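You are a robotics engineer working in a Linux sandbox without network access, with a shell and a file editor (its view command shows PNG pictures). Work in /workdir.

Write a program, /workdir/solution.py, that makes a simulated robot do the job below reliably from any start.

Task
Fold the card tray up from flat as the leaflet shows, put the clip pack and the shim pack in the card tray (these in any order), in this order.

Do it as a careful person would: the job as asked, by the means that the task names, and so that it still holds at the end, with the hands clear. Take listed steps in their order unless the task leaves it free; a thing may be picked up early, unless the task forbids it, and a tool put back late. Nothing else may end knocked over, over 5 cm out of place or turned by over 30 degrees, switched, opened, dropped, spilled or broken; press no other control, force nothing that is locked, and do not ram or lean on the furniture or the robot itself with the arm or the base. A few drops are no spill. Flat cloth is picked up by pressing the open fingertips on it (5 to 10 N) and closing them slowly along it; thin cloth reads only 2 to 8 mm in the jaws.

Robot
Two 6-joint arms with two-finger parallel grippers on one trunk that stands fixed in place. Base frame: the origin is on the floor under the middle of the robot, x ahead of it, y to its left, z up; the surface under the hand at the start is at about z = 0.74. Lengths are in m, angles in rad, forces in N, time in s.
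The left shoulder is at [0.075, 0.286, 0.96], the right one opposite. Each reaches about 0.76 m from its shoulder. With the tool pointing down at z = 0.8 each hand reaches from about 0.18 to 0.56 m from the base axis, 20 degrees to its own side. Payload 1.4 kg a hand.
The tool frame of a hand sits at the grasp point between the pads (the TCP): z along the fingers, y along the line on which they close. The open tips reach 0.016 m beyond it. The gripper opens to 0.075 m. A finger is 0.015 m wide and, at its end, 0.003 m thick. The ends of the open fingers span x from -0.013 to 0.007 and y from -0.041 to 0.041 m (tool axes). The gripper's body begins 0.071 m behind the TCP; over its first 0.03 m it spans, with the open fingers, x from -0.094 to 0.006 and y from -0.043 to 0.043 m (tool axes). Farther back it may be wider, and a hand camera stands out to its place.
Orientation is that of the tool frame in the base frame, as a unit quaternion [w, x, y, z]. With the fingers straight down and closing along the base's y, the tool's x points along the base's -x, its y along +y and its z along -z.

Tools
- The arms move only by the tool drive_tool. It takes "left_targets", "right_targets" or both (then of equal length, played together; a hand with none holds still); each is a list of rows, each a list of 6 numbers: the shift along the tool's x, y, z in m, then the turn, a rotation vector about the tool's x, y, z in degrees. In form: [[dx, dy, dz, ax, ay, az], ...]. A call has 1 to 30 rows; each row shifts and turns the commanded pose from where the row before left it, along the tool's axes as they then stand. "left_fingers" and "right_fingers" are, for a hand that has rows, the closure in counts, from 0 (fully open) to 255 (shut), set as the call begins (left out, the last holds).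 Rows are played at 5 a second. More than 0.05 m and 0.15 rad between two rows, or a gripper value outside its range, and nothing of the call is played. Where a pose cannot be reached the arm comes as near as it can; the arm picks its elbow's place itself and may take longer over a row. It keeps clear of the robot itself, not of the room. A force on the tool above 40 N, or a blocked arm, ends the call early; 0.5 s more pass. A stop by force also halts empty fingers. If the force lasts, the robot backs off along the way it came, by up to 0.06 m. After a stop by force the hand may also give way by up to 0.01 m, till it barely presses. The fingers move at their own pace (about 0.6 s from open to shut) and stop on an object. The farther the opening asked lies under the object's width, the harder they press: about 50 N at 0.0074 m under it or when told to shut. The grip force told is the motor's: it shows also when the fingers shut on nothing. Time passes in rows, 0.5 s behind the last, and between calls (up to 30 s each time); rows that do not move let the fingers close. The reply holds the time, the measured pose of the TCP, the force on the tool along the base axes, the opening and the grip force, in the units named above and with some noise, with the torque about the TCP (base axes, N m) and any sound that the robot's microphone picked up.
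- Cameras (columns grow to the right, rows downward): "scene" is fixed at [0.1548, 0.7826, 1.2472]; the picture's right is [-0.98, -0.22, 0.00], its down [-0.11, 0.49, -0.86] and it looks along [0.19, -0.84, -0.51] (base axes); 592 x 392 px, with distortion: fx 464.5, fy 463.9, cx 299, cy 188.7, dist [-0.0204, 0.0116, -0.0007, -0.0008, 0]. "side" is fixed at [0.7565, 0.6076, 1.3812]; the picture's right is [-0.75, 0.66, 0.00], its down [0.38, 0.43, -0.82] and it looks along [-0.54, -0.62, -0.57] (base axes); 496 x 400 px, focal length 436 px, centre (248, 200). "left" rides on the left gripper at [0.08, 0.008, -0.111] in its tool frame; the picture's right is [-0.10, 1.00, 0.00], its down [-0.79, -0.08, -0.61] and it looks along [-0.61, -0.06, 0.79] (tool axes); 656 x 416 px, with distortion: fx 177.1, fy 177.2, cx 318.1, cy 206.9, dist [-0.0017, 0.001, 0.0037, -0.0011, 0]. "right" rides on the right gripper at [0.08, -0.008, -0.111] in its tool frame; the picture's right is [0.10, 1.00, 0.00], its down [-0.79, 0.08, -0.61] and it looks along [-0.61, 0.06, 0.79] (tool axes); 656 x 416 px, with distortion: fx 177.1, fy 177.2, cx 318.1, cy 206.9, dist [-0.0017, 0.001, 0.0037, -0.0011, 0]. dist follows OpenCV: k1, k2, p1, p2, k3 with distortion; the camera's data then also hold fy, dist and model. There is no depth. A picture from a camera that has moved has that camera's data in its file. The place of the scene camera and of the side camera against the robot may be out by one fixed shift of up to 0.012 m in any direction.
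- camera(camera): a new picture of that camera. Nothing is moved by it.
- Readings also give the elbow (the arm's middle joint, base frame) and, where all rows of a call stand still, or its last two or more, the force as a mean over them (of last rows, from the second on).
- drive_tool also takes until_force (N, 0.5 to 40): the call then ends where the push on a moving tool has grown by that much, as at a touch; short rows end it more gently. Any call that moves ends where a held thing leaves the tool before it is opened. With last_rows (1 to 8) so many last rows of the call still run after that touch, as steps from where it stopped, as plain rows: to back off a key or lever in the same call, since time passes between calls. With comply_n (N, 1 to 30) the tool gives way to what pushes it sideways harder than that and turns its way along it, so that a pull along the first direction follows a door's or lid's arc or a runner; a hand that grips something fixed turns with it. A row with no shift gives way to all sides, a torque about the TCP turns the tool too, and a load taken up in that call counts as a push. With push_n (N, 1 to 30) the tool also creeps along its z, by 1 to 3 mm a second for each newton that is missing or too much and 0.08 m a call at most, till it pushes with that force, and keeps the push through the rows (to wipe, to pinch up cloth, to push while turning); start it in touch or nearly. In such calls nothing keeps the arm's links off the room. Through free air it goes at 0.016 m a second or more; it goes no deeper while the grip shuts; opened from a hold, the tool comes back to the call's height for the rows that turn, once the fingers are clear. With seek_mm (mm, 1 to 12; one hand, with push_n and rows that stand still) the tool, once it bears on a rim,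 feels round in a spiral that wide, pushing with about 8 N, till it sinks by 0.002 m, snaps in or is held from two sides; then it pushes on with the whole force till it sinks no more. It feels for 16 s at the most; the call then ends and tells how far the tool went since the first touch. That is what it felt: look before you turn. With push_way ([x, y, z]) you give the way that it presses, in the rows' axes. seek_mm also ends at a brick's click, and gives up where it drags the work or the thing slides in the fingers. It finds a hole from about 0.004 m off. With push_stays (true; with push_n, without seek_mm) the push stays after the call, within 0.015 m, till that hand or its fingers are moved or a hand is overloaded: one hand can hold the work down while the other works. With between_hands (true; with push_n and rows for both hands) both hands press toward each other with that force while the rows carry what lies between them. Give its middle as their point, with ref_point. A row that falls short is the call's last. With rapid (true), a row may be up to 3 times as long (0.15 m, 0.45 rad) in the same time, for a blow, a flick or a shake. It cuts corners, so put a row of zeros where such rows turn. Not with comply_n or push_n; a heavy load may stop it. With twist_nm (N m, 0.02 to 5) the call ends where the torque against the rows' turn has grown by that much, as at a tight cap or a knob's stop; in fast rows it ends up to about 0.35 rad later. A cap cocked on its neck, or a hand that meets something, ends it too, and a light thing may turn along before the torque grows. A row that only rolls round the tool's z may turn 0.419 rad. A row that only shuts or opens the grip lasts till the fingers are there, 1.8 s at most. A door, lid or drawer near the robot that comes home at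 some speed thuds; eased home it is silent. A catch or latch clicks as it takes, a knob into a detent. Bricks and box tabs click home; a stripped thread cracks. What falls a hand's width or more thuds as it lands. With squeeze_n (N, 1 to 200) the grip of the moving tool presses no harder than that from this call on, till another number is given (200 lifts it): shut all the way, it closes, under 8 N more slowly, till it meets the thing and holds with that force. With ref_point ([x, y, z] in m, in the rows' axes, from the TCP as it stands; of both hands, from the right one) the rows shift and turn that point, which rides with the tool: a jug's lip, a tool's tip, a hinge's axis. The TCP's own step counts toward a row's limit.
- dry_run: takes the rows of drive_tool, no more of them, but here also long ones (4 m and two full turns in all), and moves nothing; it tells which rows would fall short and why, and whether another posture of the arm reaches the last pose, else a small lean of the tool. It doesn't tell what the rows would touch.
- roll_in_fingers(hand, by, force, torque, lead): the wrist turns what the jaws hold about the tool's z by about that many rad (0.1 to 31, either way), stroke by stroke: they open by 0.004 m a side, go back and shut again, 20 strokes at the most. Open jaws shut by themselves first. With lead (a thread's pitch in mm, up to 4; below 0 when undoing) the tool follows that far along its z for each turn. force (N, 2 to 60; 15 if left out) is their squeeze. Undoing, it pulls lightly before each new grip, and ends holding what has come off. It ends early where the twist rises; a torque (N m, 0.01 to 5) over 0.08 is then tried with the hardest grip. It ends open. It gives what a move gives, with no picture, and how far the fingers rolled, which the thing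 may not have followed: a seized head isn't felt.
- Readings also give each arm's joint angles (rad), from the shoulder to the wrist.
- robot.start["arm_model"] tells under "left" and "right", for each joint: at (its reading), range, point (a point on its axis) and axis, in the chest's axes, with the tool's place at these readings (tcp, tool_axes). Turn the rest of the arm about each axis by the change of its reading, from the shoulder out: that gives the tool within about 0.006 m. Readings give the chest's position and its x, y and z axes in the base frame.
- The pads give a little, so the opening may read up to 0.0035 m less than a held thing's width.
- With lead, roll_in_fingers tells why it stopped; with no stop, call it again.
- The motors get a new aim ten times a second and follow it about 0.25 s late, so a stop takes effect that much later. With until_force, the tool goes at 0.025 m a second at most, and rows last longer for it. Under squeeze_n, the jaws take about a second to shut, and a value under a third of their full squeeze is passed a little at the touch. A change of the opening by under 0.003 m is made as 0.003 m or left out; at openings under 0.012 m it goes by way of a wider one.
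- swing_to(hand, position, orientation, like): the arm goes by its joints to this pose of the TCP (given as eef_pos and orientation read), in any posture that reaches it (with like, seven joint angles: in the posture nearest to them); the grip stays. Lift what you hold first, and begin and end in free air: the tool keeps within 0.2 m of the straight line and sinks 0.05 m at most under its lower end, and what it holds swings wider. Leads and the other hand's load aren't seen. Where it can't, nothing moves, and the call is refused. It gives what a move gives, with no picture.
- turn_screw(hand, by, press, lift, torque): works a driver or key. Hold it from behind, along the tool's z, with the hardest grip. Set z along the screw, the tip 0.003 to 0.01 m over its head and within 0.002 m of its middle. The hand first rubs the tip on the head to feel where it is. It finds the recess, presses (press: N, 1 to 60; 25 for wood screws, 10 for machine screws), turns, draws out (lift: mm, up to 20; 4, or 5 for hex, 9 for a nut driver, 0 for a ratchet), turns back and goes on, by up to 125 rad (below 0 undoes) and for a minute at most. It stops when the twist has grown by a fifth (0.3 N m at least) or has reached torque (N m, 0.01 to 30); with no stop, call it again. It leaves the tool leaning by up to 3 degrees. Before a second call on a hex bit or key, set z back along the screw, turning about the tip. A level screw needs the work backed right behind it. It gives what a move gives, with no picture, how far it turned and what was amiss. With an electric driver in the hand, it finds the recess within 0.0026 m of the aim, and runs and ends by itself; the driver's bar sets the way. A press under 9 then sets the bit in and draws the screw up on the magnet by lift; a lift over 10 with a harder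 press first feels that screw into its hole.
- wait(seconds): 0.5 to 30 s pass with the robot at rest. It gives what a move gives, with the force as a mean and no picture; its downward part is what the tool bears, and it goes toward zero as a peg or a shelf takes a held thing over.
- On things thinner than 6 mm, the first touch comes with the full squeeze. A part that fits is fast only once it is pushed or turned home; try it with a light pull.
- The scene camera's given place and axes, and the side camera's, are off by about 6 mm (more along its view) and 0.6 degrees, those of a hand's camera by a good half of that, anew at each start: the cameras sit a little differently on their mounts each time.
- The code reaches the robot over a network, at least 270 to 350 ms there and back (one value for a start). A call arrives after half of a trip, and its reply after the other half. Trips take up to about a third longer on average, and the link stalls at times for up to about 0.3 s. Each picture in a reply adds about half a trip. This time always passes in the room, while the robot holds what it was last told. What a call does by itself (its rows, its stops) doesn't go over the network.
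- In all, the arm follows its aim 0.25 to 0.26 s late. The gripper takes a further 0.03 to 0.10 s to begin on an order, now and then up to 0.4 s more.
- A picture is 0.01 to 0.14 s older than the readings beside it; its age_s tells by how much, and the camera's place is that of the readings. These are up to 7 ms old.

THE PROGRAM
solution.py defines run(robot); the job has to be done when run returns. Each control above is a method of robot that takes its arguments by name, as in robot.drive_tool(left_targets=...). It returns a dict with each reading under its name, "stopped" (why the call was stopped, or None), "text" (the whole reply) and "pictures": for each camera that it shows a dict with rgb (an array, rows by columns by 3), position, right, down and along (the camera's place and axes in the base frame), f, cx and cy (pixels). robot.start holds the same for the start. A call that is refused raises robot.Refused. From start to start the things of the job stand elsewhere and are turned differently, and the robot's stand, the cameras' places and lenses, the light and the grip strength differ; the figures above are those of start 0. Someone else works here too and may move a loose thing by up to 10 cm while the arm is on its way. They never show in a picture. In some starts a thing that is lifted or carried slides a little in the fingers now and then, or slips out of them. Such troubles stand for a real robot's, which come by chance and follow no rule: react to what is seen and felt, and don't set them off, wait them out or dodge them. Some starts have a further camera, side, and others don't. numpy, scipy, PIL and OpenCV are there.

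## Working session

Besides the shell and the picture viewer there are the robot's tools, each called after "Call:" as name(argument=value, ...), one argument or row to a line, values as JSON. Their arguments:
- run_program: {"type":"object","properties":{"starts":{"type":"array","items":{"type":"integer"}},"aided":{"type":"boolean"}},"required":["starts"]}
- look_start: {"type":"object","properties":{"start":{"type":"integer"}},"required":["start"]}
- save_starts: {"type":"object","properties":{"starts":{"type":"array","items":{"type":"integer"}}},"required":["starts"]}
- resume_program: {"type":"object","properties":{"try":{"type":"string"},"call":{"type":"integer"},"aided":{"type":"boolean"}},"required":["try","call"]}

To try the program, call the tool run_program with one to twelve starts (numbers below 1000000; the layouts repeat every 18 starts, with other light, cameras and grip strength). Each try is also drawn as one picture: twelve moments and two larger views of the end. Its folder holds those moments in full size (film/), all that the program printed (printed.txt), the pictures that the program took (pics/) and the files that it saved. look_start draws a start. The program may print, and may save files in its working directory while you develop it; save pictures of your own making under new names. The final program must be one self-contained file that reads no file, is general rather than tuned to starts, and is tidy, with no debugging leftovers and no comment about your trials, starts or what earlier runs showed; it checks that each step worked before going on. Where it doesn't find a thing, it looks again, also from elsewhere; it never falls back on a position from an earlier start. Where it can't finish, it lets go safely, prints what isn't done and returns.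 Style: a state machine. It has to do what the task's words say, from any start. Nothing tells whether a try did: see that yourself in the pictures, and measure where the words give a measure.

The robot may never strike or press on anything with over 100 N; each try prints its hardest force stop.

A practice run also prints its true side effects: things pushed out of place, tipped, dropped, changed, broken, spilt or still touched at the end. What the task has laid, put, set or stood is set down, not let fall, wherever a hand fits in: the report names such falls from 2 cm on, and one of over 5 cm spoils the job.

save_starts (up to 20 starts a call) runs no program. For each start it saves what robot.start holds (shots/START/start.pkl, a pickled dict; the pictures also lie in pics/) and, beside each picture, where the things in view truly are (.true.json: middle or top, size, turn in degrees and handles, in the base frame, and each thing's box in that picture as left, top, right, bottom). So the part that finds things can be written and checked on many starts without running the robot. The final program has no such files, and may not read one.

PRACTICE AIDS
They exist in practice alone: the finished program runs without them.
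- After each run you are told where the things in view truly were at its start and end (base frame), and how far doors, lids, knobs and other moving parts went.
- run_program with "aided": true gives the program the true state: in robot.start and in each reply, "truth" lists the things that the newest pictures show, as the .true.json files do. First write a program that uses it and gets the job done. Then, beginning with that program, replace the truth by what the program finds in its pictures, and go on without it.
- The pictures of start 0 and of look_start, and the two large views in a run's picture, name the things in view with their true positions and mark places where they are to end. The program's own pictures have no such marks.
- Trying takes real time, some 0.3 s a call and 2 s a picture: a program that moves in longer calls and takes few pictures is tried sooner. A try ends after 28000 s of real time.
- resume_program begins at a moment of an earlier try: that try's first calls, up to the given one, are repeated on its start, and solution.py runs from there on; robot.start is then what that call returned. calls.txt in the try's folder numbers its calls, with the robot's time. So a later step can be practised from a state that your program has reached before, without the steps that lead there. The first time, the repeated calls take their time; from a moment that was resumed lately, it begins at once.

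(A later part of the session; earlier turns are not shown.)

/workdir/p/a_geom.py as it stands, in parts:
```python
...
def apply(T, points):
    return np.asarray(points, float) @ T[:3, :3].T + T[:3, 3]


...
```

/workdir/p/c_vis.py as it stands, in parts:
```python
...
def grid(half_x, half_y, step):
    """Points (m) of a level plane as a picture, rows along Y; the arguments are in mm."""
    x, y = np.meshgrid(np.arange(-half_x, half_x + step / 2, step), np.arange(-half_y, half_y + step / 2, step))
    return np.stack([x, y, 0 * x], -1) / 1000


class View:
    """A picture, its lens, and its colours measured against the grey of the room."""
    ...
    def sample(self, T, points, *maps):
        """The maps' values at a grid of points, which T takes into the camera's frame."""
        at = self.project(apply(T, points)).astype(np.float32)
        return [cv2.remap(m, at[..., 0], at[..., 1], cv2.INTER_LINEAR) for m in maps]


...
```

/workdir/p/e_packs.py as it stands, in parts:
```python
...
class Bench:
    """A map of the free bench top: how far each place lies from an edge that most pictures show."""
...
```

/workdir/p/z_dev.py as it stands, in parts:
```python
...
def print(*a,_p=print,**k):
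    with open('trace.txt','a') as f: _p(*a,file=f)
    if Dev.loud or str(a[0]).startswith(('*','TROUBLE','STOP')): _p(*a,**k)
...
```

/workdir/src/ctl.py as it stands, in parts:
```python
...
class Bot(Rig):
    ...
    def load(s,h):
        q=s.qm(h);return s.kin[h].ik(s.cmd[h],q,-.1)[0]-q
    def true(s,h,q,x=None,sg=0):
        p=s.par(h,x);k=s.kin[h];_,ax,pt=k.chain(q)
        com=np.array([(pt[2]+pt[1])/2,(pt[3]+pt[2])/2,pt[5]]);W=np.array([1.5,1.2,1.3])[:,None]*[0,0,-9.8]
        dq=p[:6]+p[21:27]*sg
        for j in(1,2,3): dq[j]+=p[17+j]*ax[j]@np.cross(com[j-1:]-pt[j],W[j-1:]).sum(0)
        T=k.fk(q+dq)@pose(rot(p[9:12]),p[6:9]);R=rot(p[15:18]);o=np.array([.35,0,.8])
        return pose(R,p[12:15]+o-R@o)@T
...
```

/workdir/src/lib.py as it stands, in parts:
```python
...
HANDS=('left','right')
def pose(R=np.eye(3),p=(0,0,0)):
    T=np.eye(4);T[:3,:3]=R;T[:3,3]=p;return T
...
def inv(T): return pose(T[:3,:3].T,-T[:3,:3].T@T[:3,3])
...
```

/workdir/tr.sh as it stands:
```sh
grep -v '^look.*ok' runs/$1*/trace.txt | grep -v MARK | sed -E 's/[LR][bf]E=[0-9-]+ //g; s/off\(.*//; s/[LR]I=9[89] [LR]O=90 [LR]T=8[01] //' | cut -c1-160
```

View /workdir/runs/072_start5/film.png

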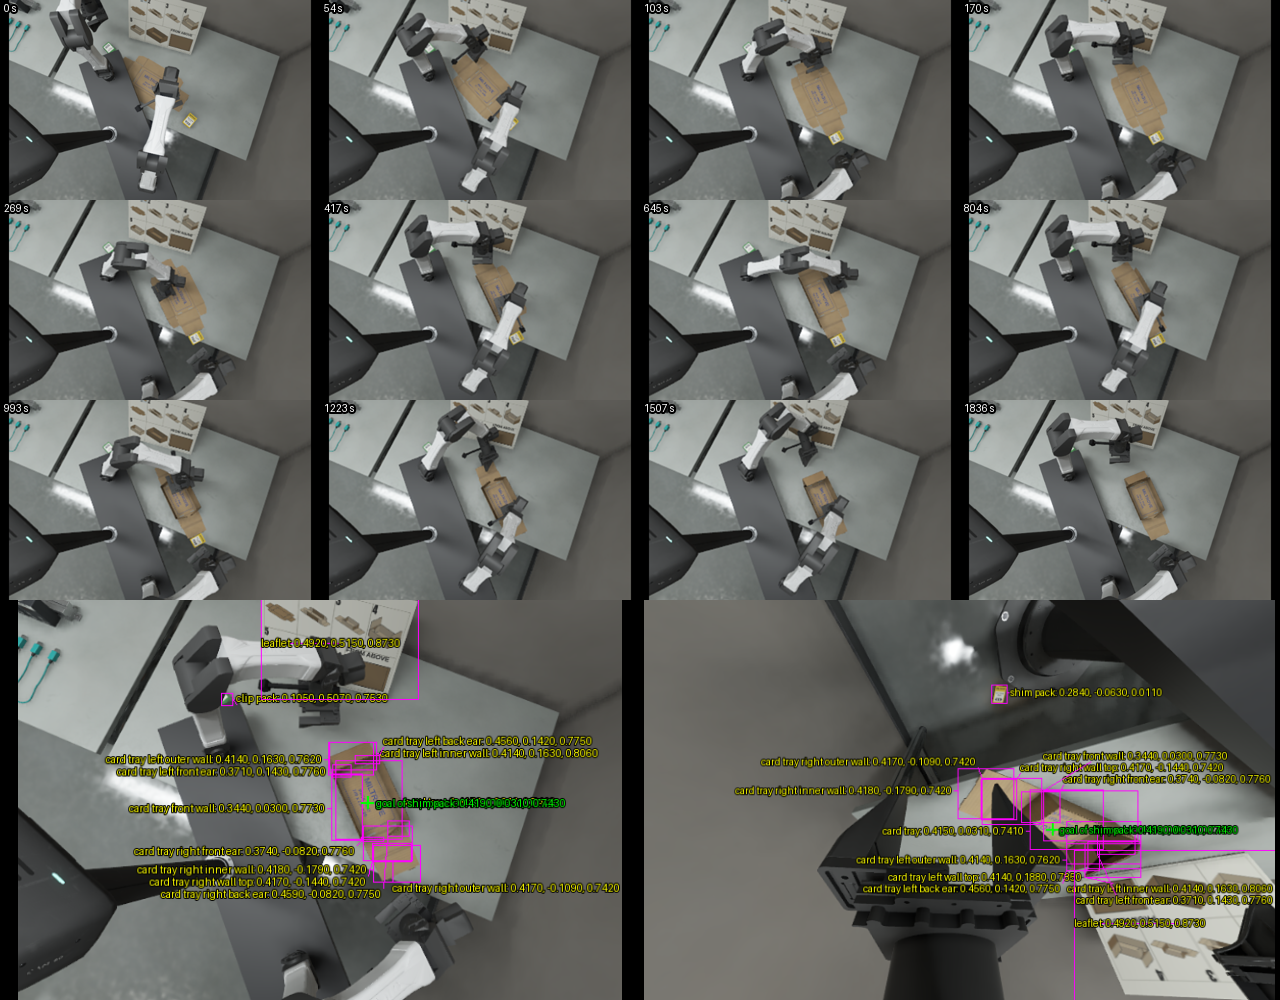

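```bash
cd /workdir && awk '/MARK lift_flap405/,/MARK lift_flap905/' runs/072_start1/trace.txt | sed -E 's/[LR][bf]E=[0-9-]+ //g; s/[LR]I=9[0-9] [LR]O=90 [LR]T=8[0-9] //' | cut -c1-150 | head -170
```

```text
MARK lift_flap405 (-1,)
look l 407 ok q0.93 a0.59 s1 tip (0 -1 0) tray(428 45 -1) off(-10 1 1)
look r 413 ok q0.89 a0.64 s1 tip (2 0 0) tray(428 46 -1) off(-11 0 1)
pinch 419 r p(-7 -201 -6) e(-1 -4 -3) F(-0 1 19) w71.7 | b=89 f=88 tray(428 46 -1) off(-11 0 1)
lift 422 r p(-6 -200 11) e(0 -3 -4) F(-3 -2 19) w63.0 | RI=23 RT=8 b=89 f=88 tray(428 47 -1) off(-11 -1 1)
p0 429 r p(-3 -203 13) e(3 -12 -5) F(4 -4 -2) w49.8 | RI=10 b=89 f=88 tray(428 47 -1) off(-11 -1 1)
p1 430 r p(-5 -131 112) e(1 -4 -4) F(1 -1 -2) w49.9 | RI=20 RO=56 RT=9 b=89 f=87 tray(428 47 -1) off(-11 -1 1)
MARK inspect434 ()
look l 436 ok q0.94 a0.64 s0 tip (-1 -2 0) tray(428 47 -1) off(-10 2 1)
look l 438 ok q0.89 a0.64 s1 tip (-0 -0 -0) tray(428 47 -1) off(-10 2 1)
look r 441 ok q0.94 a0.65 s1 tip (1 -0 0) tray(428 47 -1) off(-10 2 1)
look r 443 ok q0.91 a0.71 s3 tip (-0 1 -0) tray(428 47 -1) off(-10 2 1)
M 443 W 89 90 E 85 71 87 69 L 99 57 80 R 22 6 9 <- T W 87 89 E 90 80 90 83 L 90 80 99 R 24 1 11 tray(428 47 -1) off(-10 2 1)
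MARK roll_end443 (1,)
look r 445 ok q0.94 a0.60 s2 tip (-0 1 0) tray(428 47 -1) off(-10 2 1)
roll 452 l p(-7 188 41) e(-1 0 -3) F(4 2 -2) w30.1 | RI=11 RO=24 b=89 f=88 tray(428 47 -1) off(-10 2 1)
roll 453 l p(-8 154 65) e(-2 -3 -2) F(5 2 -2) w30.1 | RI=11 RO=24 b=89 f=88 tray(428 47 -1) off(-10 2 1)
roll 454 l p(-7 113 77) e(-1 -9 1) F(6 2 -2) w30.1 | RI=11 RO=24 b=89 f=88 tray(428 47 -1) off(-10 2 1)
roll 455 l p(-10 94 74) e(-4 -12 -0) F(3 1 -1) w30.1 | RI=11 RO=24 b=89 f=88 tray(428 47 -1) off(-10 2 1)
roll 456 l p(-9 91 71) e(-3 -9 2) F(-2 2 3) w35.8 | RI=11 RO=24 b=89 f=88 tray(428 47 -1) off(-10 2 1)
roll 457 l p(-10 90 68) e(-4 -9 4) F(-1 -0 6) w39.6 | RI=11 RO=24 b=89 f=88 tray(428 47 -1) off(-10 2 1)
roll 458 l p(-9 82 66) e(-3 -5 -1) F(-2 1 -2) w60.6 | RI=11 RO=24 b=89 f=88 tray(428 47 -1) off(-10 2 1)
r1 458 l p(-9 82 66) e(-3 -5 -1) F(-2 1 -2) w60.6 | RI=11 RO=24 b=89 f=88 tray(428 47 -1) off(-10 2 1)
look r 462 ok q0.83 a0.79 s1 tip (-1 -1 0) tray(428 47 -1) off(-11 4 1)
grip 465 r p(-59 -64 27) e(7 -2 3) F(-3 -2 2) w2.1 | RI=11 RO=13 b=89 f=90 tray(432 47 -1) TILT2 off(-15 4 1)
look r 469 ok q0.83 a0.76 s6 tip (-5 2 -0) tray(432 47 -1) off(-10 2 1)
grip 472 r p(69 -61 25) e(2 1 1) F(6 3 -0) w2.1 | RI=11 RO=14 b=89 f=90 tray(434 47 -1) off(-12 2 1)
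MARK grippedleft (1,)
roll 474 l p(-9 78 49) e(-3 -6 -8) F(-6 3 0) w60.6 | RI=11 RO=14 b=90 f=90 tray(434 46 -1) off(-12 3 1)
roll 475 l p(-7 80 35) e(-1 -5 -10) F(-6 3 1) w56.5 | RI=11 RO=14 b=90 f=90 tray(434 46 -1) off(-12 3 1)
roll 476 l p(-7 84 17) e(-1 -3 -14) F(0 -1 3) w48.6 | RI=11 RO=14 b=90 f=90 tray(433 45 -1) off(-11 4 1)
roll 477 l p(-6 92 11) e(-0 -1 -13) F(-0 -0 2) w36.6 | RI=11 RO=14 b=90 f=90 tray(433 45 -1) off(-11 4 1)
r2 477 l p(-6 92 11) e(-0 -1 -13) F(-0 -0 2) w36.6 | RI=11 RO=14 b=90 f=90 tray(433 45 -1) off(-11 4 1)
shut 478 l p(-6 102 11) e(-0 -2 -8) F(6 -3 5) w8.5 | LI=100 LO=90 LT=80 RI=11 RO=15 b=90 f=90 tray(433 44 -1) off(-11 5 1)
slide 480 l p(-6 103 10) e(-0 -3 -6) F(4 -2 9) w9.2 | LI=100 LO=90 LT=80 RI=11 RO=15 b=90 f=90 tray(433 44 -1) off(-11 5 1)
slide 481 l p(-6 102 9) e(-0 -3 -3) F(3 -1 15) w9.2 | LI=100 LO=90 LT=80 RI=11 RO=15 b=90 f=90 tray(433 44 -1) off(-11 5 1)
slide 482 l p(-6 103 0) e(-0 -3 -9) F(0 -2 11) w9.5 | LI=100 LO=90 LT=80 RI=11 RO=15 b=90 f=90 tray(433 45 -1) off(-11 4 1)
shut 483 l p(-8 104 2) e(-2 -0 -17) F(-1 -0 -4) w8.4 | LI=100 LO=90 LT=80 RI=11 RO=15 b=90 f=90 tray(432 45 -1) off(-10 4 1)
slide 485 l p(-7 103 -0) e(-1 -2 -16) F(1 -2 10) w9.3 | LI=100 LO=90 LT=80 RI=11 RO=15 b=90 f=90 tray(432 45 -1) off(-10 4 1)
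slide 486 l p(-7 104 -4) e(-1 -2 -16) F(-3 -1 13) w9.5 | LI=100 LO=90 LT=80 RI=11 RO=15 b=90 f=90 tray(432 45 -1) off(-10 4 1)
slide 487 l p(-7 104 -4) e(-1 -2 -13) F(0 -2 17) w9.3 | LI=100 LO=90 LT=80 RI=11 RO=15 b=90 f=90 tray(432 45 -1) off(-10 4 1)
MARK inspect493 ()
look r 495 ok q0.89 a0.84 s2 tip (14 1 1) tray(419 46 -2) off(-10 2 1)
look r 497 ok q0.82 a0.90 s2 tip (-0 0 -1) tray(419 46 -2) off(-10 2 1)
look l 500 ok q0.91 a0.83 s0 tip (-0 -0 -0) tray(419 46 -2) off(-10 2 1)
look l 502 ok q0.88 a0.71 s1 tip (0 -0 0) tray(419 46 -2) off(-10 2 1)
M 502 W 91 91 E 91 71 91 68 L 99 67 84 R 14 5 8 <- T W 90 90 E 90 80 90 83 L 90 80 99 R 16 1 11 tray(419 46 -2) off(-10 2 1)
MARK roll_end502 (1,)
look r 505 ok q0.94 a0.60 s3 tip (0 -0 -0) tray(419 46 -2) off(-10 3 1)
roll 512 l p(-8 189 39) e(-2 2 -5) F(5 3 -2) w30.3 | RI=11 RO=16 b=90 f=90 tray(419 46 -2) off(-10 3 1)
roll 513 l p(-9 155 65) e(-3 -1 -2) F(4 2 -2) w30.3 | RI=11 RO=16 b=90 f=90 tray(419 46 -2) off(-10 3 1)
roll 514 l p(-9 115 75) e(-3 -7 -1) F(5 1 -2) w30.3 | RI=11 RO=16 b=90 f=90 tray(419 46 -2) off(-10 3 1)
roll 515 l p(-11 97 70) e(-5 -9 -4) F(5 2 -1) w30.3 | RI=11 RO=16 b=90 f=90 tray(419 46 -2) off(-10 3 1)
roll 516 l p(-11 94 54) e(-5 -6 -15) F(-1 1 -2) w36.3 | RI=11 RO=16 b=90 f=90 tray(419 46 -2) off(-10 3 1)
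roll 517 l p(-10 102 45) e(-4 3 -19) F(0 0 -3) w40.4 | RI=11 RO=16 b=90 f=90 tray(419 46 -2) off(-10 3 1)
roll 518 l p(-4 86 61) e(2 -1 -6) F(2 -0 -3) w60.3 | RI=11 RO=16 b=90 f=90 tray(419 46 -2) off(-10 3 1)
r1 518 l p(-4 86 61) e(2 -1 -6) F(2 -0 -3) w60.3 | RI=11 RO=16 b=90 f=90 tray(419 46 -2) off(-10 3 1)
look r 522 ok q0.81 a0.77 s1 tip (-1 -1 0) tray(419 46 -2) off(-11 3 1)
grip 525 r p(-61 -60 28) e(5 2 4) F(-4 -3 2) w2.1 | RI=11 RO=13 b=90 f=90 tray(421 48 -2) TILT2 off(-13 1 1)
look r 529 ok q0.83 a0.75 s6 tip (-3 -0 -0) tray(421 48 -2) off(-10 1 1)
grip 532 r p(70 -60 26) e(2 2 2) F(5 3 -1) w1.9 | RI=11 RO=14 b=90 f=90 tray(423 48 -1) off(-12 1 -0)
MARK grippedleft (1,)
roll 534 l p(-6 79 51) e(0 -4 -6) F(-4 2 0) w60.3 | RI=11 RO=15 b=90 f=90 tray(423 47 -2) off(-12 2 1)
roll 535 l p(-5 80 36) e(1 -4 -9) F(-6 4 1) w57.4 | RI=11 RO=15 b=90 f=90 tray(423 47 -2) off(-12 2 1)
roll 536 l p(-7 86 17) e(-1 -1 -14) F(1 0 1) w49.3 | RI=11 RO=15 b=90 f=90 tray(422 47 -2) off(-11 2 1)
roll 537 l p(-9 95 8) e(-3 2 -16) F(0 -1 2) w36.4 | RI=11 RO=15 b=90 f=90 tray(422 46 -1) off(-11 3 -0)
r2 537 l p(-9 95 8) e(-3 2 -16) F(0 -1 2) w36.4 | RI=11 RO=15 b=90 f=90 tray(422 46 -1) off(-11 3 -0)
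shut 538 l p(-8 104 9) e(-2 -0 -10) F(2 -3 5) w8.4 | LI=100 LO=90 LT=80 RI=11 RO=15 b=90 f=90 tray(422 46 -2) off(-11 3 1)
slide 540 l p(-8 104 8) e(-2 -1 -8) F(2 -3 9) w9.2 | LI=100 LO=90 LT=80 RI=11 RO=15 b=90 f=90 tray(422 46 -2) off(-11 3 1)
slide 541 l p(-8 105 7) e(-2 -1 -5) F(-2 -2 14) w9.2 | LI=100 LO=90 LT=80 RI=11 RO=16 b=90 f=90 tray(422 46 -2) off(-11 3 1)
slide 542 l p(-8 105 -2) e(-2 -1 -11) F(-1 -2 12) w9.5 | LI=100 LO=90 LT=81 RI=11 RO=16 b=90 f=90 tray(422 46 -2) off(-11 3 1)
shut 543 l p(-10 107 2) e(-4 3 -17) F(-1 0 -3) w8.4 | LI=100 LO=90 LT=81 RI=11 RO=16 b=90 f=90 tray(420 49 -2) TILT1 off(-9 -0 1)
slide 545 l p(-9 107 -2) e(-3 1 -18) F(-0 -2 9) w9.2 | LI=100 LO=90 LT=81 RI=11 RO=16 b=90 f=90 tray(420 49 -2) off(-9 -0 1)
slide 546 l p(-10 107 -4) e(-4 1 -16) F(1 -1 12) w9.3 | LI=100 LO=90 LT=81 RI=11 RO=16 b=90 f=90 tray(420 49 -2) off(-9 -0 1)
slide 547 l p(-10 107 -4) e(-4 1 -13) F(-1 -1 17) w9.3 | LI=100 LO=90 LT=81 RI=11 RO=16 b=90 f=90 tray(420 49 -2) off(-9 -0 1)
MARK inspect553 ()
look r 555 ok q0.90 a0.82 s3 tip (2 -1 1) tray(419 49 -2) off(-11 1 1)
look r 557 ok q0.82 a0.89 s2 tip (-1 0 -0) tray(419 49 -2) off(-10 1 1)
look l 560 ok q0.91 a0.82 s0 tip (-0 -0 0) tray(419 49 -2) off(-10 1 1)
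look l 562 ok q0.88 a0.72 s4 tip (-0 -1 -0) tray(419 49 -2) off(-10 2 1)
M 562 W 91 92 E 91 73 91 68 L 99 66 83 R 13 8 9 <- T W 90 90 E 90 81 90 83 L 90 80 99 R 16 1 11 tray(419 49 -2) off(-10 2 1)
MARK roll_end562 (-1,)
look l 564 ok q0.93 a0.59 s0 tip (0 -0 0) tray(419 49 -2) off(-10 2 1)
roll 571 r p(-10 -184 48) e(-4 3 4) F(4 -4 -1) w29.5 | RI=77 RT=13 b=90 f=90 tray(418 51 -2) off(-9 -0 1)
roll 572 r p(-9 -149 72) e(-3 8 5) F(2 -1 -1) w29.5 | RI=80 RO=26 RT=10 b=90 f=88 tray(418 51 -2) off(-9 -0 1)
roll 573 r p(-8 -113 83) e(-2 10 7) F(0 -3 -2) w29.5 | RI=80 RO=51 RT=10 b=89 f=88 tray(418 51 -2) off(-9 -0 1)
roll 574 r p(-8 -94 81) e(-2 12 6) F(-4 -3 4) w29.5 | RI=90 RO=63 RT=11 b=89 f=88 tray(418 51 -2) off(-9 -0 1)
roll 575 r p(-8 -89 71) e(-2 10 3) F(-2 -4 8) w36.3 | RI=106 RO=62 RT=12 b=89 f=88 tray(418 51 -2) off(-9 -0 1)
roll 576 r p(-8 -87 68) e(-2 12 4) F(-3 -2 9) w40.0 | RI=106 RO=62 RT=12 b=89 f=88 tray(418 51 -2) off(-9 -0 1)
roll 577 r p(-8 -78 73) e(-2 9 6) F(-4 -4 4) w59.8 | RI=106 RO=61 RT=12 b=89 f=88 tray(418 51 -2) off(-9 -0 1)
r1 577 r p(-8 -78 73) e(-2 9 6) F(-4 -4 4) w59.8 | RI=106 RO=61 RT=12 b=89 f=88 tray(418 51 -2) off(-9 -0 1)
look l 581 ok q0.88 a0.55 s0 tip (1 -2 -0) tray(418 51 -2) off(-10 2 0)
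grip 584 l p(-62 66 25) e(4 4 1) F(-5 3 2) w2.2 | RI=108 RO=60 RT=10 b=89 f=91 tray(420 54 -3) off(-12 -1 1)
look l 588 ok q0.93 a0.66 s47 tip (-3 -67 -0) tray(423 120 -3) off(-9 -0 0)
TROUBLE roll end: the tray has moved
MARK recover588 ()
MARK inspect594 ()
look l 597 ok q0.96 a0.57 s1 tip (1 -1 -0) tray(423 120 -3) off(-11 1 0)
look l 599 ok q0.91 a0.75 s1 tip (-1 0 -0) tray(423 120 -3) off(-10 0 0)
look r 602 ok q0.89 a0.20 s7 tip (2 1 -0) tray(423 120 -3) off(-11 -0 0)
look r 604 FAILED q0.00 a0.00 s7 tip (0 0 -0) tray(423 120 -3) off(-11 -0 0)
M 604 W 92 90 E 80 25 81 31 L 98 58 83 R 40 27 33 <- T W 91 89 E 90 87 90 84 L 90 81 99 R 30 1 63 tray(423 120 -3) off(-11 -0 0)
MARK centre604 ()
look l 607 ok q0.93 a0.55 s0 tip (1 -0 0) tray(423 120 -3) off(-11 -0 0)
look r 608 ok q0.92 a0.59 s6 tip (-1 -1 0) tray(423 120 -3) off(-11 1 0)
look l 615 ok q0.94 a0.55 s1 tip (-5 -8 0) tray(412 70 -6) off(-10 2 0)
look r 616 ok q0.92 a0.68 s1 tip (0 1 1) tray(412 70 -6) off(-10 2 0)
MARK inspect617 ()
look l 619 ok q0.94 a0.64 s1 tip (-1 0 0) tray(412 70 -6) off(-9 2 0)
look l 621 ok q0.91 a0.70 s1 tip (0 0 -0) tray(412 70 -6) off(-9 1 0)
look r 624 ok q0.93 a0.72 s0 tip (-0 -0 0) tray(412 70 -6) off(-9 2 0)
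look r 626 ok q0.84 a0.79 s4 tip (0 0 -0) tray(412 70 -6) off(-9 2 0)
M 626 W 91 90 E 83 84 84 71 L 99 58 85 R 25 24 37 <- T W 91 89 E 90 85 90 81 L 90 84 95 R 21 1 63 tray(412 70 -6) off(-9 2 0)
MARK roll_end626 (1,)
look r 628 ok q0.94 a0.61 s2 tip (0 -1 0) tray(412 70 -6) off(-9 2 0)
roll 635 l p(-6 189 43) e(-0 1 -1) F(5 4 -2) w30.1 | RI=63 RO=22 b=89 f=91 tray(412 70 -6) off(-9 2 0)
roll 636 l p(-6 155 67) e(-0 -2 -0) F(6 3 -2) w30.1 | RI=63 RO=22 b=89 f=91 tray(412 71 -6) off(-9 1 0)
roll 637 l p(-6 113 79) e(-0 -9 4) F(6 4 -2) w30.1 | RI=63 RO=22 b=89 f=91 tray(412 71 -6) off(-9 1 0)
roll 638 l p(-10 96 73) e(-4 -10 -1) F(5 2 -1) w30.1 | RI=63 RO=22 b=89 f=91 tray(412 71 -6) off(-9 1 0)
roll 639 l p(-8 92 70) e(-2 -8 1) F(5 3 3) w36.2 | RI=63 RO=23 b=89 f=91 tray(412 71 -6) off(-9 1 0)
roll 640 l p(-8 91 68) e(-2 -8 4) F(3 1 6) w39.8 | RI=63 RO=23 b=89 f=91 tray(412 71 -6) off(-9 1 0)
roll 641 l p(-9 82 62) e(-3 -5 -5) F(-0 0 -1) w60.7 | RI=63 RO=23 b=89 f=91 tray(412 71 -6) off(-9 1 0)
r1 641 l p(-9 82 62) e(-3 -5 -5) F(-0 0 -1) w60.7 | RI=63 RO=23 b=89 f=91 tray(412 71 -6) off(-9 1 0)
look r 645 ok q0.84 a0.75 s2 tip (-1 -1 0) tray(412 71 -6) off(-10 2 -0)
grip 648 r p(-60 -61 26) e(6 1 2) F(-3 -3 1) w1.9 | RI=63 RO=23 b=89 f=91 tray(416 70 -7) TILT2 off(-14 3 1)
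look r 652 ok q0.82 a0.71 s3 tip (-6 1 -0) tray(416 70 -7) off(-9 2 1)
grip 655 r p(68 -62 24) e(1 0 -0) F(6 4 0) w1.9 | RI=63 RO=23 b=89 f=91 tray(417 68 -6) off(-10 4 0)
MARK grippedleft (1,)
roll 657 l p(-7 76 48) e(-1 -7 -9) F(-5 1 0) w60.7 | RI=63 RO=23 b=89 f=91 tray(417 68 -6) off(-10 4 0)
roll 658 l p(-7 78 35) e(-1 -6 -10) F(-5 2 1) w56.9 | RI=63 RO=23 b=89 f=91 tray(417 68 -6) off(-10 4 0)
roll 659 l p(-7 83 18) e(-1 -5 -13) F(1 1 2) w48.8 | RI=63 RO=23 b=89 f=91 tray(417 68 -6) off(-10 4 0)
roll 660 l p(-7 92 11) e(-1 -1 -13) F(-0 -1 1) w35.8 | RI=63 RO=24 b=89 f=91 tray(416 67 -6) off(-9 5 0)
r2 660 l p(-7 92 11) e(-1 -1 -13) F(-0 -1 1) w35.8 | RI=63 RO=24 b=89 f=91 tray(416 67 -6) off(-9 5 0)
shut 661 l p(-7 101 10) e(-1 -3 -9) F(4 -2 8) w8.5 | RI=63 RO=24 b=89 f=90 tray(416 67 -6) off(-9 5 0)
slide 663 l p(-7 101 9) e(-1 -4 -7) F(2 -2 10) w9.2 | RI=63 RO=24 b=89 f=90 tray(416 67 -6) off(-9 5 0)
slide 664 l p(-8 101 7) e(-2 -4 -5) F(-0 -2 11) w9.6 | RI=63 RO=24 b=89 f=90 tray(416 67 -6) off(-9 5 0)
slide 665 l p(-8 101 -1) e(-2 -4 -10) F(1 -2 11) w9.5 | RI=63 RO=24 b=89 f=90 tray(416 67 -6) off(-9 5 0)
shut 666 l p(-9 103 2) e(-3 -1 -17) F(-1 -2 -4) w8.5 | RI=63 RO=24 b=89 f=90 tray(415 69 -6) TILT1 off(-8 3 0)
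slide 668 l p(-8 103 -2) e(-2 -2 -18) F(1 -2 9) w9.3 | RI=63 RO=24 b=89 f=90 tray(415 69 -7) off(-8 3 1)
slide 669 l p(-8 103 -4) e(-2 -2 -16) F(0 -1 14) w9.3 | RI=63 RO=24 b=89 f=90 tray(415 69 -7) off(-8 3 1)
slide 670 l p(-8 103 -4) e(-2 -2 -13) F(-2 -1 17) w9.3 | RI=63 RO=24 b=89 f=90 tray(415 69 -7) off(-8 3 1)
MARK inspect676 ()
look r 678 ok q0.89 a0.89 s2 tip (5 -2 0) tray(412 72 -7) off(-9 2 1)
look r 680 ok q0.79 a0.84 s4 tip (0 1 -0) tray(412 72 -7) off(-10 1 1)
look l 683 ok q0.90 a0.83 s0 tip (-0 -0 0) tray(412 72 -7) off(-10 1 1)
look l 685 ok q0.90 a0.78 s0 tip (0 -0 -0) tray(412 72 -7) off(-10 1 1)
M 685 W 91 90 E 93 80 91 65 L 91 66 83 R 24 31 33 <- T W 91 90 E 90 85 90 83 L 90 84 96 R 24 1 63 tray(412 72 -7) off(-10 1 1)
MARK roll_end685 (-1,)
look l 687 ok q0.94 a0.60 s1 tip (1 -0 -0) tray(412 72 -7) off(-10 1 1)
roll 694 r p(-6 -187 44) e(-0 0 0) F(-0 -1 -2) w29.7 | RI=63 RO=24 b=90 f=90 tray(412 73 -7) off(-10 0 1)
roll 695 r p(-5 -154 70) e(1 2 3) F(-0 -2 -2) w29.5 | RI=73 RO=38 RT=2 b=89 f=90 tray(412 73 -7) off(-10 0 1)
roll 696 r p(-5 -118 82) e(1 4 7) F(-5 -4 2) w29.7 | RI=77 RO=56 RT=4 b=89 f=90 tray(412 73 -7) off(-10 0 1)
roll 697 r p(-5 -99 82) e(1 8 7) F(-3 -5 3) w29.5 | RI=89 RO=69 RT=6 b=89 f=90 tray(412 73 -7) off(-10 0 1)
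roll 698 r p(-5 -88 72) e(1 12 4) F(-4 -2 6) w36.4 | RI=109 RO=70 RT=9 b=89 f=90 tray(412 73 -7) off(-10 0 1)
roll 699 r p(-5 -85 69) e(1 14 5) F(-4 -2 8) w40.0 | RI=109 RO=70 RT=9 b=89 f=90 tray(412 73 -7) off(-10 0 1)
roll 700 r p(-5 -78 74) e(1 10 7) F(-4 -3 4) w60.0 | RI=109 RO=69 RT=9 b=89 f=90 tray(412 73 -7) off(-10 0 1)
r1 700 r p(-5 -78 74) e(1 10 7) F(-4 -3 4) w60.0 | RI=109 RO=69 RT=9 b=89 f=90 tray(412 73 -7) off(-10 0 1)
look l 704 ok q0.88 a0.58 s3 tip (1 -1 -0) tray(412 73 -7) off(-11 1 1)
grip 707 l p(-62 64 24) e(4 2 0) F(-4 -0 2) w2.2 | RI=109 RO=68 RT=9 b=89 f=91 tray(414 75 -8) TILT1 off(-13 -1 2)
look l 711 ok q0.94 a0.70 s40 tip (-5 -62 -0) tray(423 137 -8) off(-10 -1 1)
TROUBLE roll end: the tray has moved
MARK recover711 ()
MARK inspect717 ()
look l 720 ok q0.96 a0.54 s2 tip (1 -1 -1) tray(423 137 -8) off(-11 -0 1)
look l 722 ok q0.94 a0.76 s2 tip (-1 -1 0) tray(423 137 -8) off(-10 0 1)
look r 725 ok q0.75 a0.20 s4 tip (-1 0 -0) tray(423 137 -8) off(-10 -0 1)
look r 727 FAILED q0.00 a0.00 s4 tip (0 -0 0) tray(423 137 -8) off(-10 -0 1)
M 727 W 92 90 E 93 25 91 70 L 91 68 77 R 40 38 25 <- T W 91 89 E 90 88 90 85 L 90 84 96 R 36 1 64 tray(423 137 -8) off(-10 -0 1)
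MARK centre727 ()
look l 730 ok q0.95 a0.58 s0 tip (-5 -26 -0) tray(431 162 -9) off(-11 -0 1)
```

```bash
cd /workdir && cat lib.py && cat tb1.py && cat simp.py && python3 - <<'P'
import json,glob
for s in range(18):
    T={}
    for f in glob.glob('shots/%d/pics/*.true.json'%s)+glob.glob('shots/%d/pics/*.true.json'%(s+18)):
        d=json.load(open(f));d=d if isinstance(d,list) else d['things']
        for t in d: T[t['name']]=t
    g=lambda n:('(%4.0f %4.0f %4.0f)'%(T[n]['centre'][0]*1000,T[n]['centre'][1]*1000,(T[n]['yaw']+180)%180-90) if n in T else '-')
    print(s,g('card tray'),g('clip pack'),g('shim pack'),g('leaflet'), T.get('leaflet',{}).get('size') if s<1 else '')
P
```

```text
import glob,pickle,numpy as np,cv2,sys,time
src=''.join(open(n).read() for n in sorted(glob.glob('/workdir/p/[a-y]_*.py')))
exec(src)
np.set_printoptions(precision=3, suppress=True, linewidth=200)
def true_angles(truth,tray):
    A={};T={t['name']:t for t in truth or []}
    for n,t in T.items():
        if 'now' not in t: continue
        x,y,_=apply(inv(tray),t['pivot']);side=1 if x>0 else -1;end=1 if y>0 else -1
        A[('ear',side,end) if 'ear' in n else ('outer',end) if 'outer' in n else ('inner',end) if 'inner' in n else ('top',end) if 'top' in n else ('wall',side)]=t['now']
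    return A
def fmt(A): return 'W %3.0f %3.0f | E %3.0f %3.0f %3.0f %3.0f | L %3.0f %3.0f %3.0f | R %3.0f %3.0f %3.0f'%tuple(A.get(k,np.nan) for k in FOLDS)
from lib import *
ims=[]
for r in ('061_start1','061_start5','068_start0','068_start13','071_start2','071_start8','071_start9','071_start10'):
    d=pickle.load(open(f'runs/{r}/log.pkl','rb'));V=[]
    for e in [e for e in d['log'] if e['kind']=='cam' and e.get('seen') is not None][:6]:
        v=View(e['c']);v.pose=e['tray']@inv(e['after']);V.append(v)
    B=Bench(V);P=grid(*B.HALF,B.STEP);acc=0;w=1e-6
    for v in V:
        im,c=v.sample(inv(v.pose)@B.FRAME,P,v.lens['rgb'][...,::-1].astype(np.float32),v.clear);c=(c/np.linalg.norm(apply(B.FRAME,P)-v.pose[:3,3],axis=-1)**4)[...,None];acc=acc+im*c;w=w+c
    im=(acc/w).astype(np.uint8);im[B.room==0,2]=255;im[B.room>45,0]//=2
    im=cv2.resize(np.ascontiguousarray(im.transpose(1,0,2)[::-1,::-1]),None,fx=1.6,fy=1.6);cv2.putText(im,r,(3,15),0,.5,(0,0,0),1);ims.append(im)
cv2.imwrite('v/a.png',np.vstack([np.hstack(ims[i:i+4]) for i in(0,4)]))
# offline check of pack planning on all layouts
from lib import *
import json
say=mark=lambda *a,**k:0
class R: pass
for s in map(int,sys.argv[1:]):
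    st=pickle.load(open(f'shots/{s}/start.pkl','rb'));R.start=st;J=Job(R);T={}
    for f in glob.glob(f'shots/{s}/pics/*.true.json'):
        d=json.load(open(f));d=d if isinstance(d,list) else d.get('things',d)
        for t in d: T[t['name']]=t
    for h,a in J.rig.arms.items(): a.aim=a.solve(REST[h],a.q)[0]
    for n,p in J.packs.items(): p.pose=flat_pose(*T[n]['centre'][:2],T[n]['yaw']-90,TABLE)
    x,y,_=T['card tray']['centre'];J.work=flat_pose(np.clip(x-.07,.39,.41),np.clip(y,-.02,.06),0);J.rig.tray=flat_pose(x,y,wrap(T['card tray']['yaw']+90))
    class B:
        def leads(s,a,b): return True
    P=J.porter;P.bench=B();o=[];t0=time.time()
    for n,p in J.packs.items():
        if J.in_the_way(p,p.pose,0):
            pl=P.plan(p,lambda h:P.bench_spots(h,p,lambda spot:not J.in_the_way(p,spot,18)));o.append('park %s %s'%(n,pl and (pl[0],pl[2][:2,3],round(yaw_of(pl[2])))))
            if pl: p.pose=pl[2]
    J.rig.tray=J.work;J.eyes.angles={k:90 for k in FOLDS}
    for n,p in J.packs.items():
        for k in range(3):
            pl=P.plan(p,lambda h:P.tray_spots(h,p))
            if pl: o.append('%s %s l%.0f %s'%(n[:4],pl[0][0],np.degrees(np.arccos(-pl[1][2,2])),(1000*(inv(J.work)@pl[2])[:3,3]).round()));p.pose=pl[2];break
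            try: h,t,w=P.plan_slide(p)
            except Trouble as e: o.append(str(e));break
            o.append('slide %s l%.0f yaw%.0f'%(w,np.degrees(np.arccos(-t[2,2])),yaw_of(p.pose@t@pose(DOWN))));p.pose=pose(p=w)@p.pose
    print(s,*o,'%.1fs'%(time.time()-t0),sep=' | ')
0 ( 337  -27   11) ( 322  342  -28) ( 411 -395   74) - None
1 ( 532  108   17) ( 646  534   78) ( 563 -222   16) - 
2 ( 532   65   12) ( 590  339   66) ( 522 -262  -48) - 
3 ( 359  169   28) ( 448  469   16) ( 450 -200  -25) - 
4 ( 325  -54   22) ( 509  183   75) ( 420 -408   82) - 
5 ( 267  202   36) ( 105  507  -69) ( 394  -97   27) - 
6 ( 438  -80    0) ( 430  351   71) ( 593 -368   58) - 
7 ( 414 -106    0) ( 531  148   84) ( 594 -284  -41) - 
8 ( 414   68  -27) ( 532  338   77) ( 445 -287  -15) - 
9 ( 434  -64    7) ( 506  283  -79) ( 532 -528  -20) - 
10 ( 454  -50  -18) ( 385  352  -48) ( 346 -343   60) - 
11 ( 415  143    7) ( 377  558   -7) ( 405 -214   50) - 
12 ( 527  -94   13) ( 539  294   82) ( 591 -376   36) - 
13 ( 505   31  -20) ( 562  328   69) ( 597 -290   84) - 
14 ( 499  -15   22) ( 506  340  -33) ( 623 -396    7) - 
15 ( 412 -130  -15) ( 502  314   59) ( 545 -347   63) - 
16 ( 491   -5    2) ( 378  345   20) ( 518 -352  -61) - 
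17 ( 455  109  -45) ( 395  403  -10) ( 593 -208   44) - 
```

```bash
cd /workdir && cat > tb2.py <<'P'
from lib import *
ims=[]
for r in sys.argv[1:]:
    r=glob.glob('runs/'+r)[0]
    d=pickle.load(open(f'{r}/log.pkl','rb'));V=[]
    for e in [e for e in d['log'] if e['kind']=='cam' and e['name'] in HANDS][:6]:
        v=View(e['c'])
        if e.get('seen') is not None: v.pose=e['tray']@inv(e['after'])
        V.append(v)
    S=pickle.load(open(f'{r}/states.pkl','rb'));B=Bench.__new__(Bench);B.room=S['end']['bench']['d']['room'];P=grid(*B.HALF,B.STEP);acc=0;w=1e-6
    for v in V:
        im,c=v.sample(inv(v.pose)@B.FRAME,P,v.lens['rgb'][...,::-1].astype(np.float32),v.clear);c=(c/np.linalg.norm(apply(B.FRAME,P)-v.pose[:3,3],axis=-1)**4)[...,None];acc=acc+im*c;w=w+c
    im=(acc/w).astype(np.uint8);im[B.room==0,2]=255;im[B.room>45,0]//=2
    im=cv2.resize(np.ascontiguousarray(im.transpose(1,0,2)[::-1,::-1]),None,fx=2.2,fy=2.2);cv2.putText(im,r,(3,15),0,.5,(0,0,0),1);ims.append(im)
ims+=[ims[0]*0]*(len(ims)%2)
cv2.imwrite('v/a.png',np.vstack([np.hstack(ims[i:i+2]) for i in range(0,len(ims),2)]))
P
python3 tb2.py 072_start5 072_start3 072_start1 072_start13; head -12 runs/072_start5/trace.txt | cut -c1-150; grep -A14 'MARK tip_wall170' runs/072_start5/trace.txt | cut -c1-170; sed -n '171,181p' runs/072_start5/calls.txt | cut -c1-200
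```

```text
MARK survey0 ()
look l 4 ok q0.91 a1.00 s3 tip (12 -3 -1) tray(266 202 36) off(-21 6 -3)
look r 5 ok q0.86 a1.00 s56 tip (-49 -4 70) tray(266 202 36) off(-20 31 1)
look l 7 ok q0.95 a1.00 s9 tip (19 33 2) tray(266 202 36) off(-16 16 -0)
look r 8 FAILED q0.96 a1.00 s153 tip (0 0 0) tray(266 202 36) off(-16 16 -0)
look l 10 ok q0.96 a1.00 s4 tip (2 -1 1) tray(266 202 36) off(-23 12 1)
look r 11 ok q0.99 a1.00 s54 tip (8 38 -52) tray(266 202 36) off(2 -20 2)
clip pack m65  T(105 507 740 -69 0) 11 |  tray(266 202 36) off(2 -20 2)
shim pack m12 (409 -114 747 30) T(394 -97 740 27 0) 11 |  tray(266 202 36) off(2 -20 2)
MARK park11 ('shim pack',)
MARK park12 ('shim pack',)
MARK park12 ('shim pack',)
MARK tip_wall170 (1,)
look l 172 ok q0.96 a0.75 s1 tip (-1 -1 0) tray(391 67 2) off(-10 14 3)
look l 175 ok q0.90 a0.70 s4 tip (-2 -1 -0) tray(391 67 2) off(-9 14 3)
STOP 179 stopped in row 3 (left hand): the force on the tool passed its limit at 40 N (the readings are from after the 
TROUBLE tip wall: stopped in row 3 (left hand): the force on the tool passed its limit at 40 N (the readings are from after the stop); the commanded pose is now the measu
MARK recover179 ()
MARK inspect185 ()
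look l 188 ok q0.97 a0.92 s0 tip (3 1 0) tray(390 67 3) off(-11 13 2)
look l 190 ok q0.92 a0.93 s3 tip (0 -1 -0) tray(390 67 3) off(-11 13 2)
look r 193 ok q0.96 a0.92 s3 tip (-0 -1 0) tray(390 67 3) off(-11 13 2)
look r 195 ok q0.87 a0.94 s1 tip (-1 1 -0) tray(390 67 3) off(-10 13 2)
M 195 W 82 0 E 0 0 0 0 L 0 0 0 R 0 0 0 <- T W 80 -0 E -1 -1 0 0 L 0 0 0 R 0 0 0 tray(390 67 3) off(-10 13 2)
MARK tip_wall195 (1,)
look l 198 ok q0.96 a0.73 s2 tip (-0 -1 1) tray(390 67 3) off(-10 13 2)
look l 201 ok q0.91 a0.67 s2 tip (-2 -1 0) tray(390 67 3) off(-10 13 2)
171 376.3 s drive_tool
172 376.7 s camera
173 378.5 s drive_tool
174 380.2 s drive_tool
175 380.5 s camera
176 382.3 s drive_tool
177 384.2 s drive_tool
178 385.8 s drive_tool
179 387.2 s drive_tool
180 388.9 s drive_tool
181 389.9 s drive_tool
```

View /workdir/v/a.png

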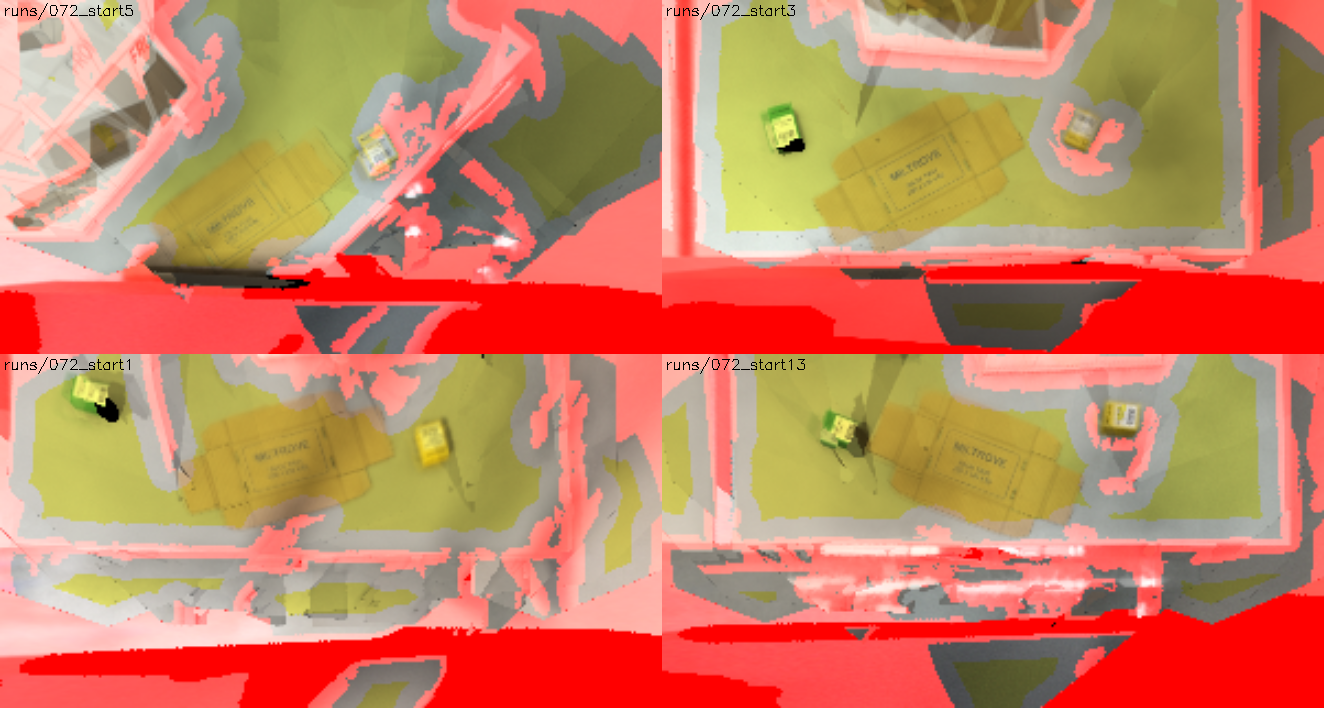

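```bash
cd /workdir && python3 - <<'P'
import pickle,numpy as np,cv2
d=pickle.load(open('runs/072_start5/log.pkl','rb'))['log']
for e in d:
    if e['kind']=='drive_tool' and e['n'] in (176,177,178,179,180,202,203,204,205,206):
        r=e['r'];print(e['n'],r['left_eef_pos'],r['left_ft_force'],r['left_joint angles'],e['a'])
        if e['n']==179: print(r['text'][:900])
ims=[e['c']['rgb'][...,::-1] for e in d if e['kind']=='cam' and e['n'] in (4,5,7,8,10,11)]
cv2.imwrite('v/a.png',np.vstack([np.hstack(ims[i:i+2]) for i in (0,2,4)]))
P
```

```text
176 [0.4875, 0.1291, 0.8078] [-4.3, 1.0, -0.7] [0.408, 0.77, 0.0, 1.44, 0.763, 1.41, -1.161] {}
177 [0.4857, 0.1279, 0.7735] [-6.3, 2.0, 1.4] [0.407, 0.859, 0.0, 1.419, 0.735, 1.393, -1.164] {}
178 [0.484, 0.1285, 0.764] [0.7, -2.5, 7.8] [0.405, 0.883, 0.0, 1.417, 0.728, 1.388, -1.169] {}
179 [0.4833, 0.1286, 0.7633] [-1.7, 2.2, 3.1] [0.407, 0.881, 0.0, 1.424, 0.721, 1.391, -1.171] {}
t: 387.2
left_eef_pos: [0.4833, 0.1286, 0.7633]
left_orientation: [0.087, 0.709, 0.697, -0.063]
left_ft_force: [-1.7, 2.2, 3.1]
left_moment: [-0.01, -0.15, 0.02]
left_grip_width: 0.0745
left_gripper_force: 0.1
left_joint angles: [0.407, 0.881, 0.0, 1.424, 0.721, 1.391, -1.171]
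left_elbow: [0.2649, 0.2119, 1.1279]
right_eef_pos: [0.2984, -0.3116, 0.9141]
right_orientation: [-0.02, -0.149, 0.989, 0.006]
right_ft_force: [-0.1, -0.3, -0.4]
right_moment: [0.01, 0.0, 0.0]
right_grip_width: 0.075
right_gripper_force: 0.1
right_joint angles: [0.002, 0.105, 0.0, 1.988, 1.089, 1.566, -0.298]
right_elbow: [0.108, -0.2999, 1.2228]
left joints allow a turn about the tool's z of: [0.873, -3.316]
chest position: [0.0, -0.0002, 0.96]
chest axes: [[1.0, 0.0, 0.0001], [0.0, 1.0, 0.0], [-0.0001, 0.0, 1.0]]
stops so far: 1, the hardest at 40 N
stopped in row 3 (left hand): the force on the tool passed its l
180 [0.4834, 0.1284, 0.7635] [-0.1, -0.8, 2.4] [0.407, 0.88, 0.0, 1.424, 0.723, 1.391, -1.171] {'right_fingers': 0, 'squeeze_n': 200}
202 [0.4867, 0.1292, 0.809] [-7.0, 2.5, 0.6] [0.412, 0.752, 0.0, 1.466, 0.738, 1.415, -1.159] {}
203 [0.4879, 0.1258, 0.7756] [-5.9, 1.7, 1.0] [0.408, 0.857, 0.0, 1.415, 0.73, 1.389, -1.159] {}
204 [0.4804, 0.1294, 0.7613] [0.7, -2.2, 9.6] [0.407, 0.88, 0.0, 1.435, 0.719, 1.388, -1.161] {}
205 [0.4787, 0.1285, 0.7553] [-4.0, -1.4, 25.0] [0.408, 0.894, 0.0, 1.436, 0.71, 1.384, -1.162] {}
206 [0.4861, 0.1299, 0.7534] [1.7, -1.0, 24.5] [0.403, 0.904, 0.0, 1.424, 0.695, 1.398, -1.169] {'squeeze_n': 18, 'left_fingers': 255}
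```

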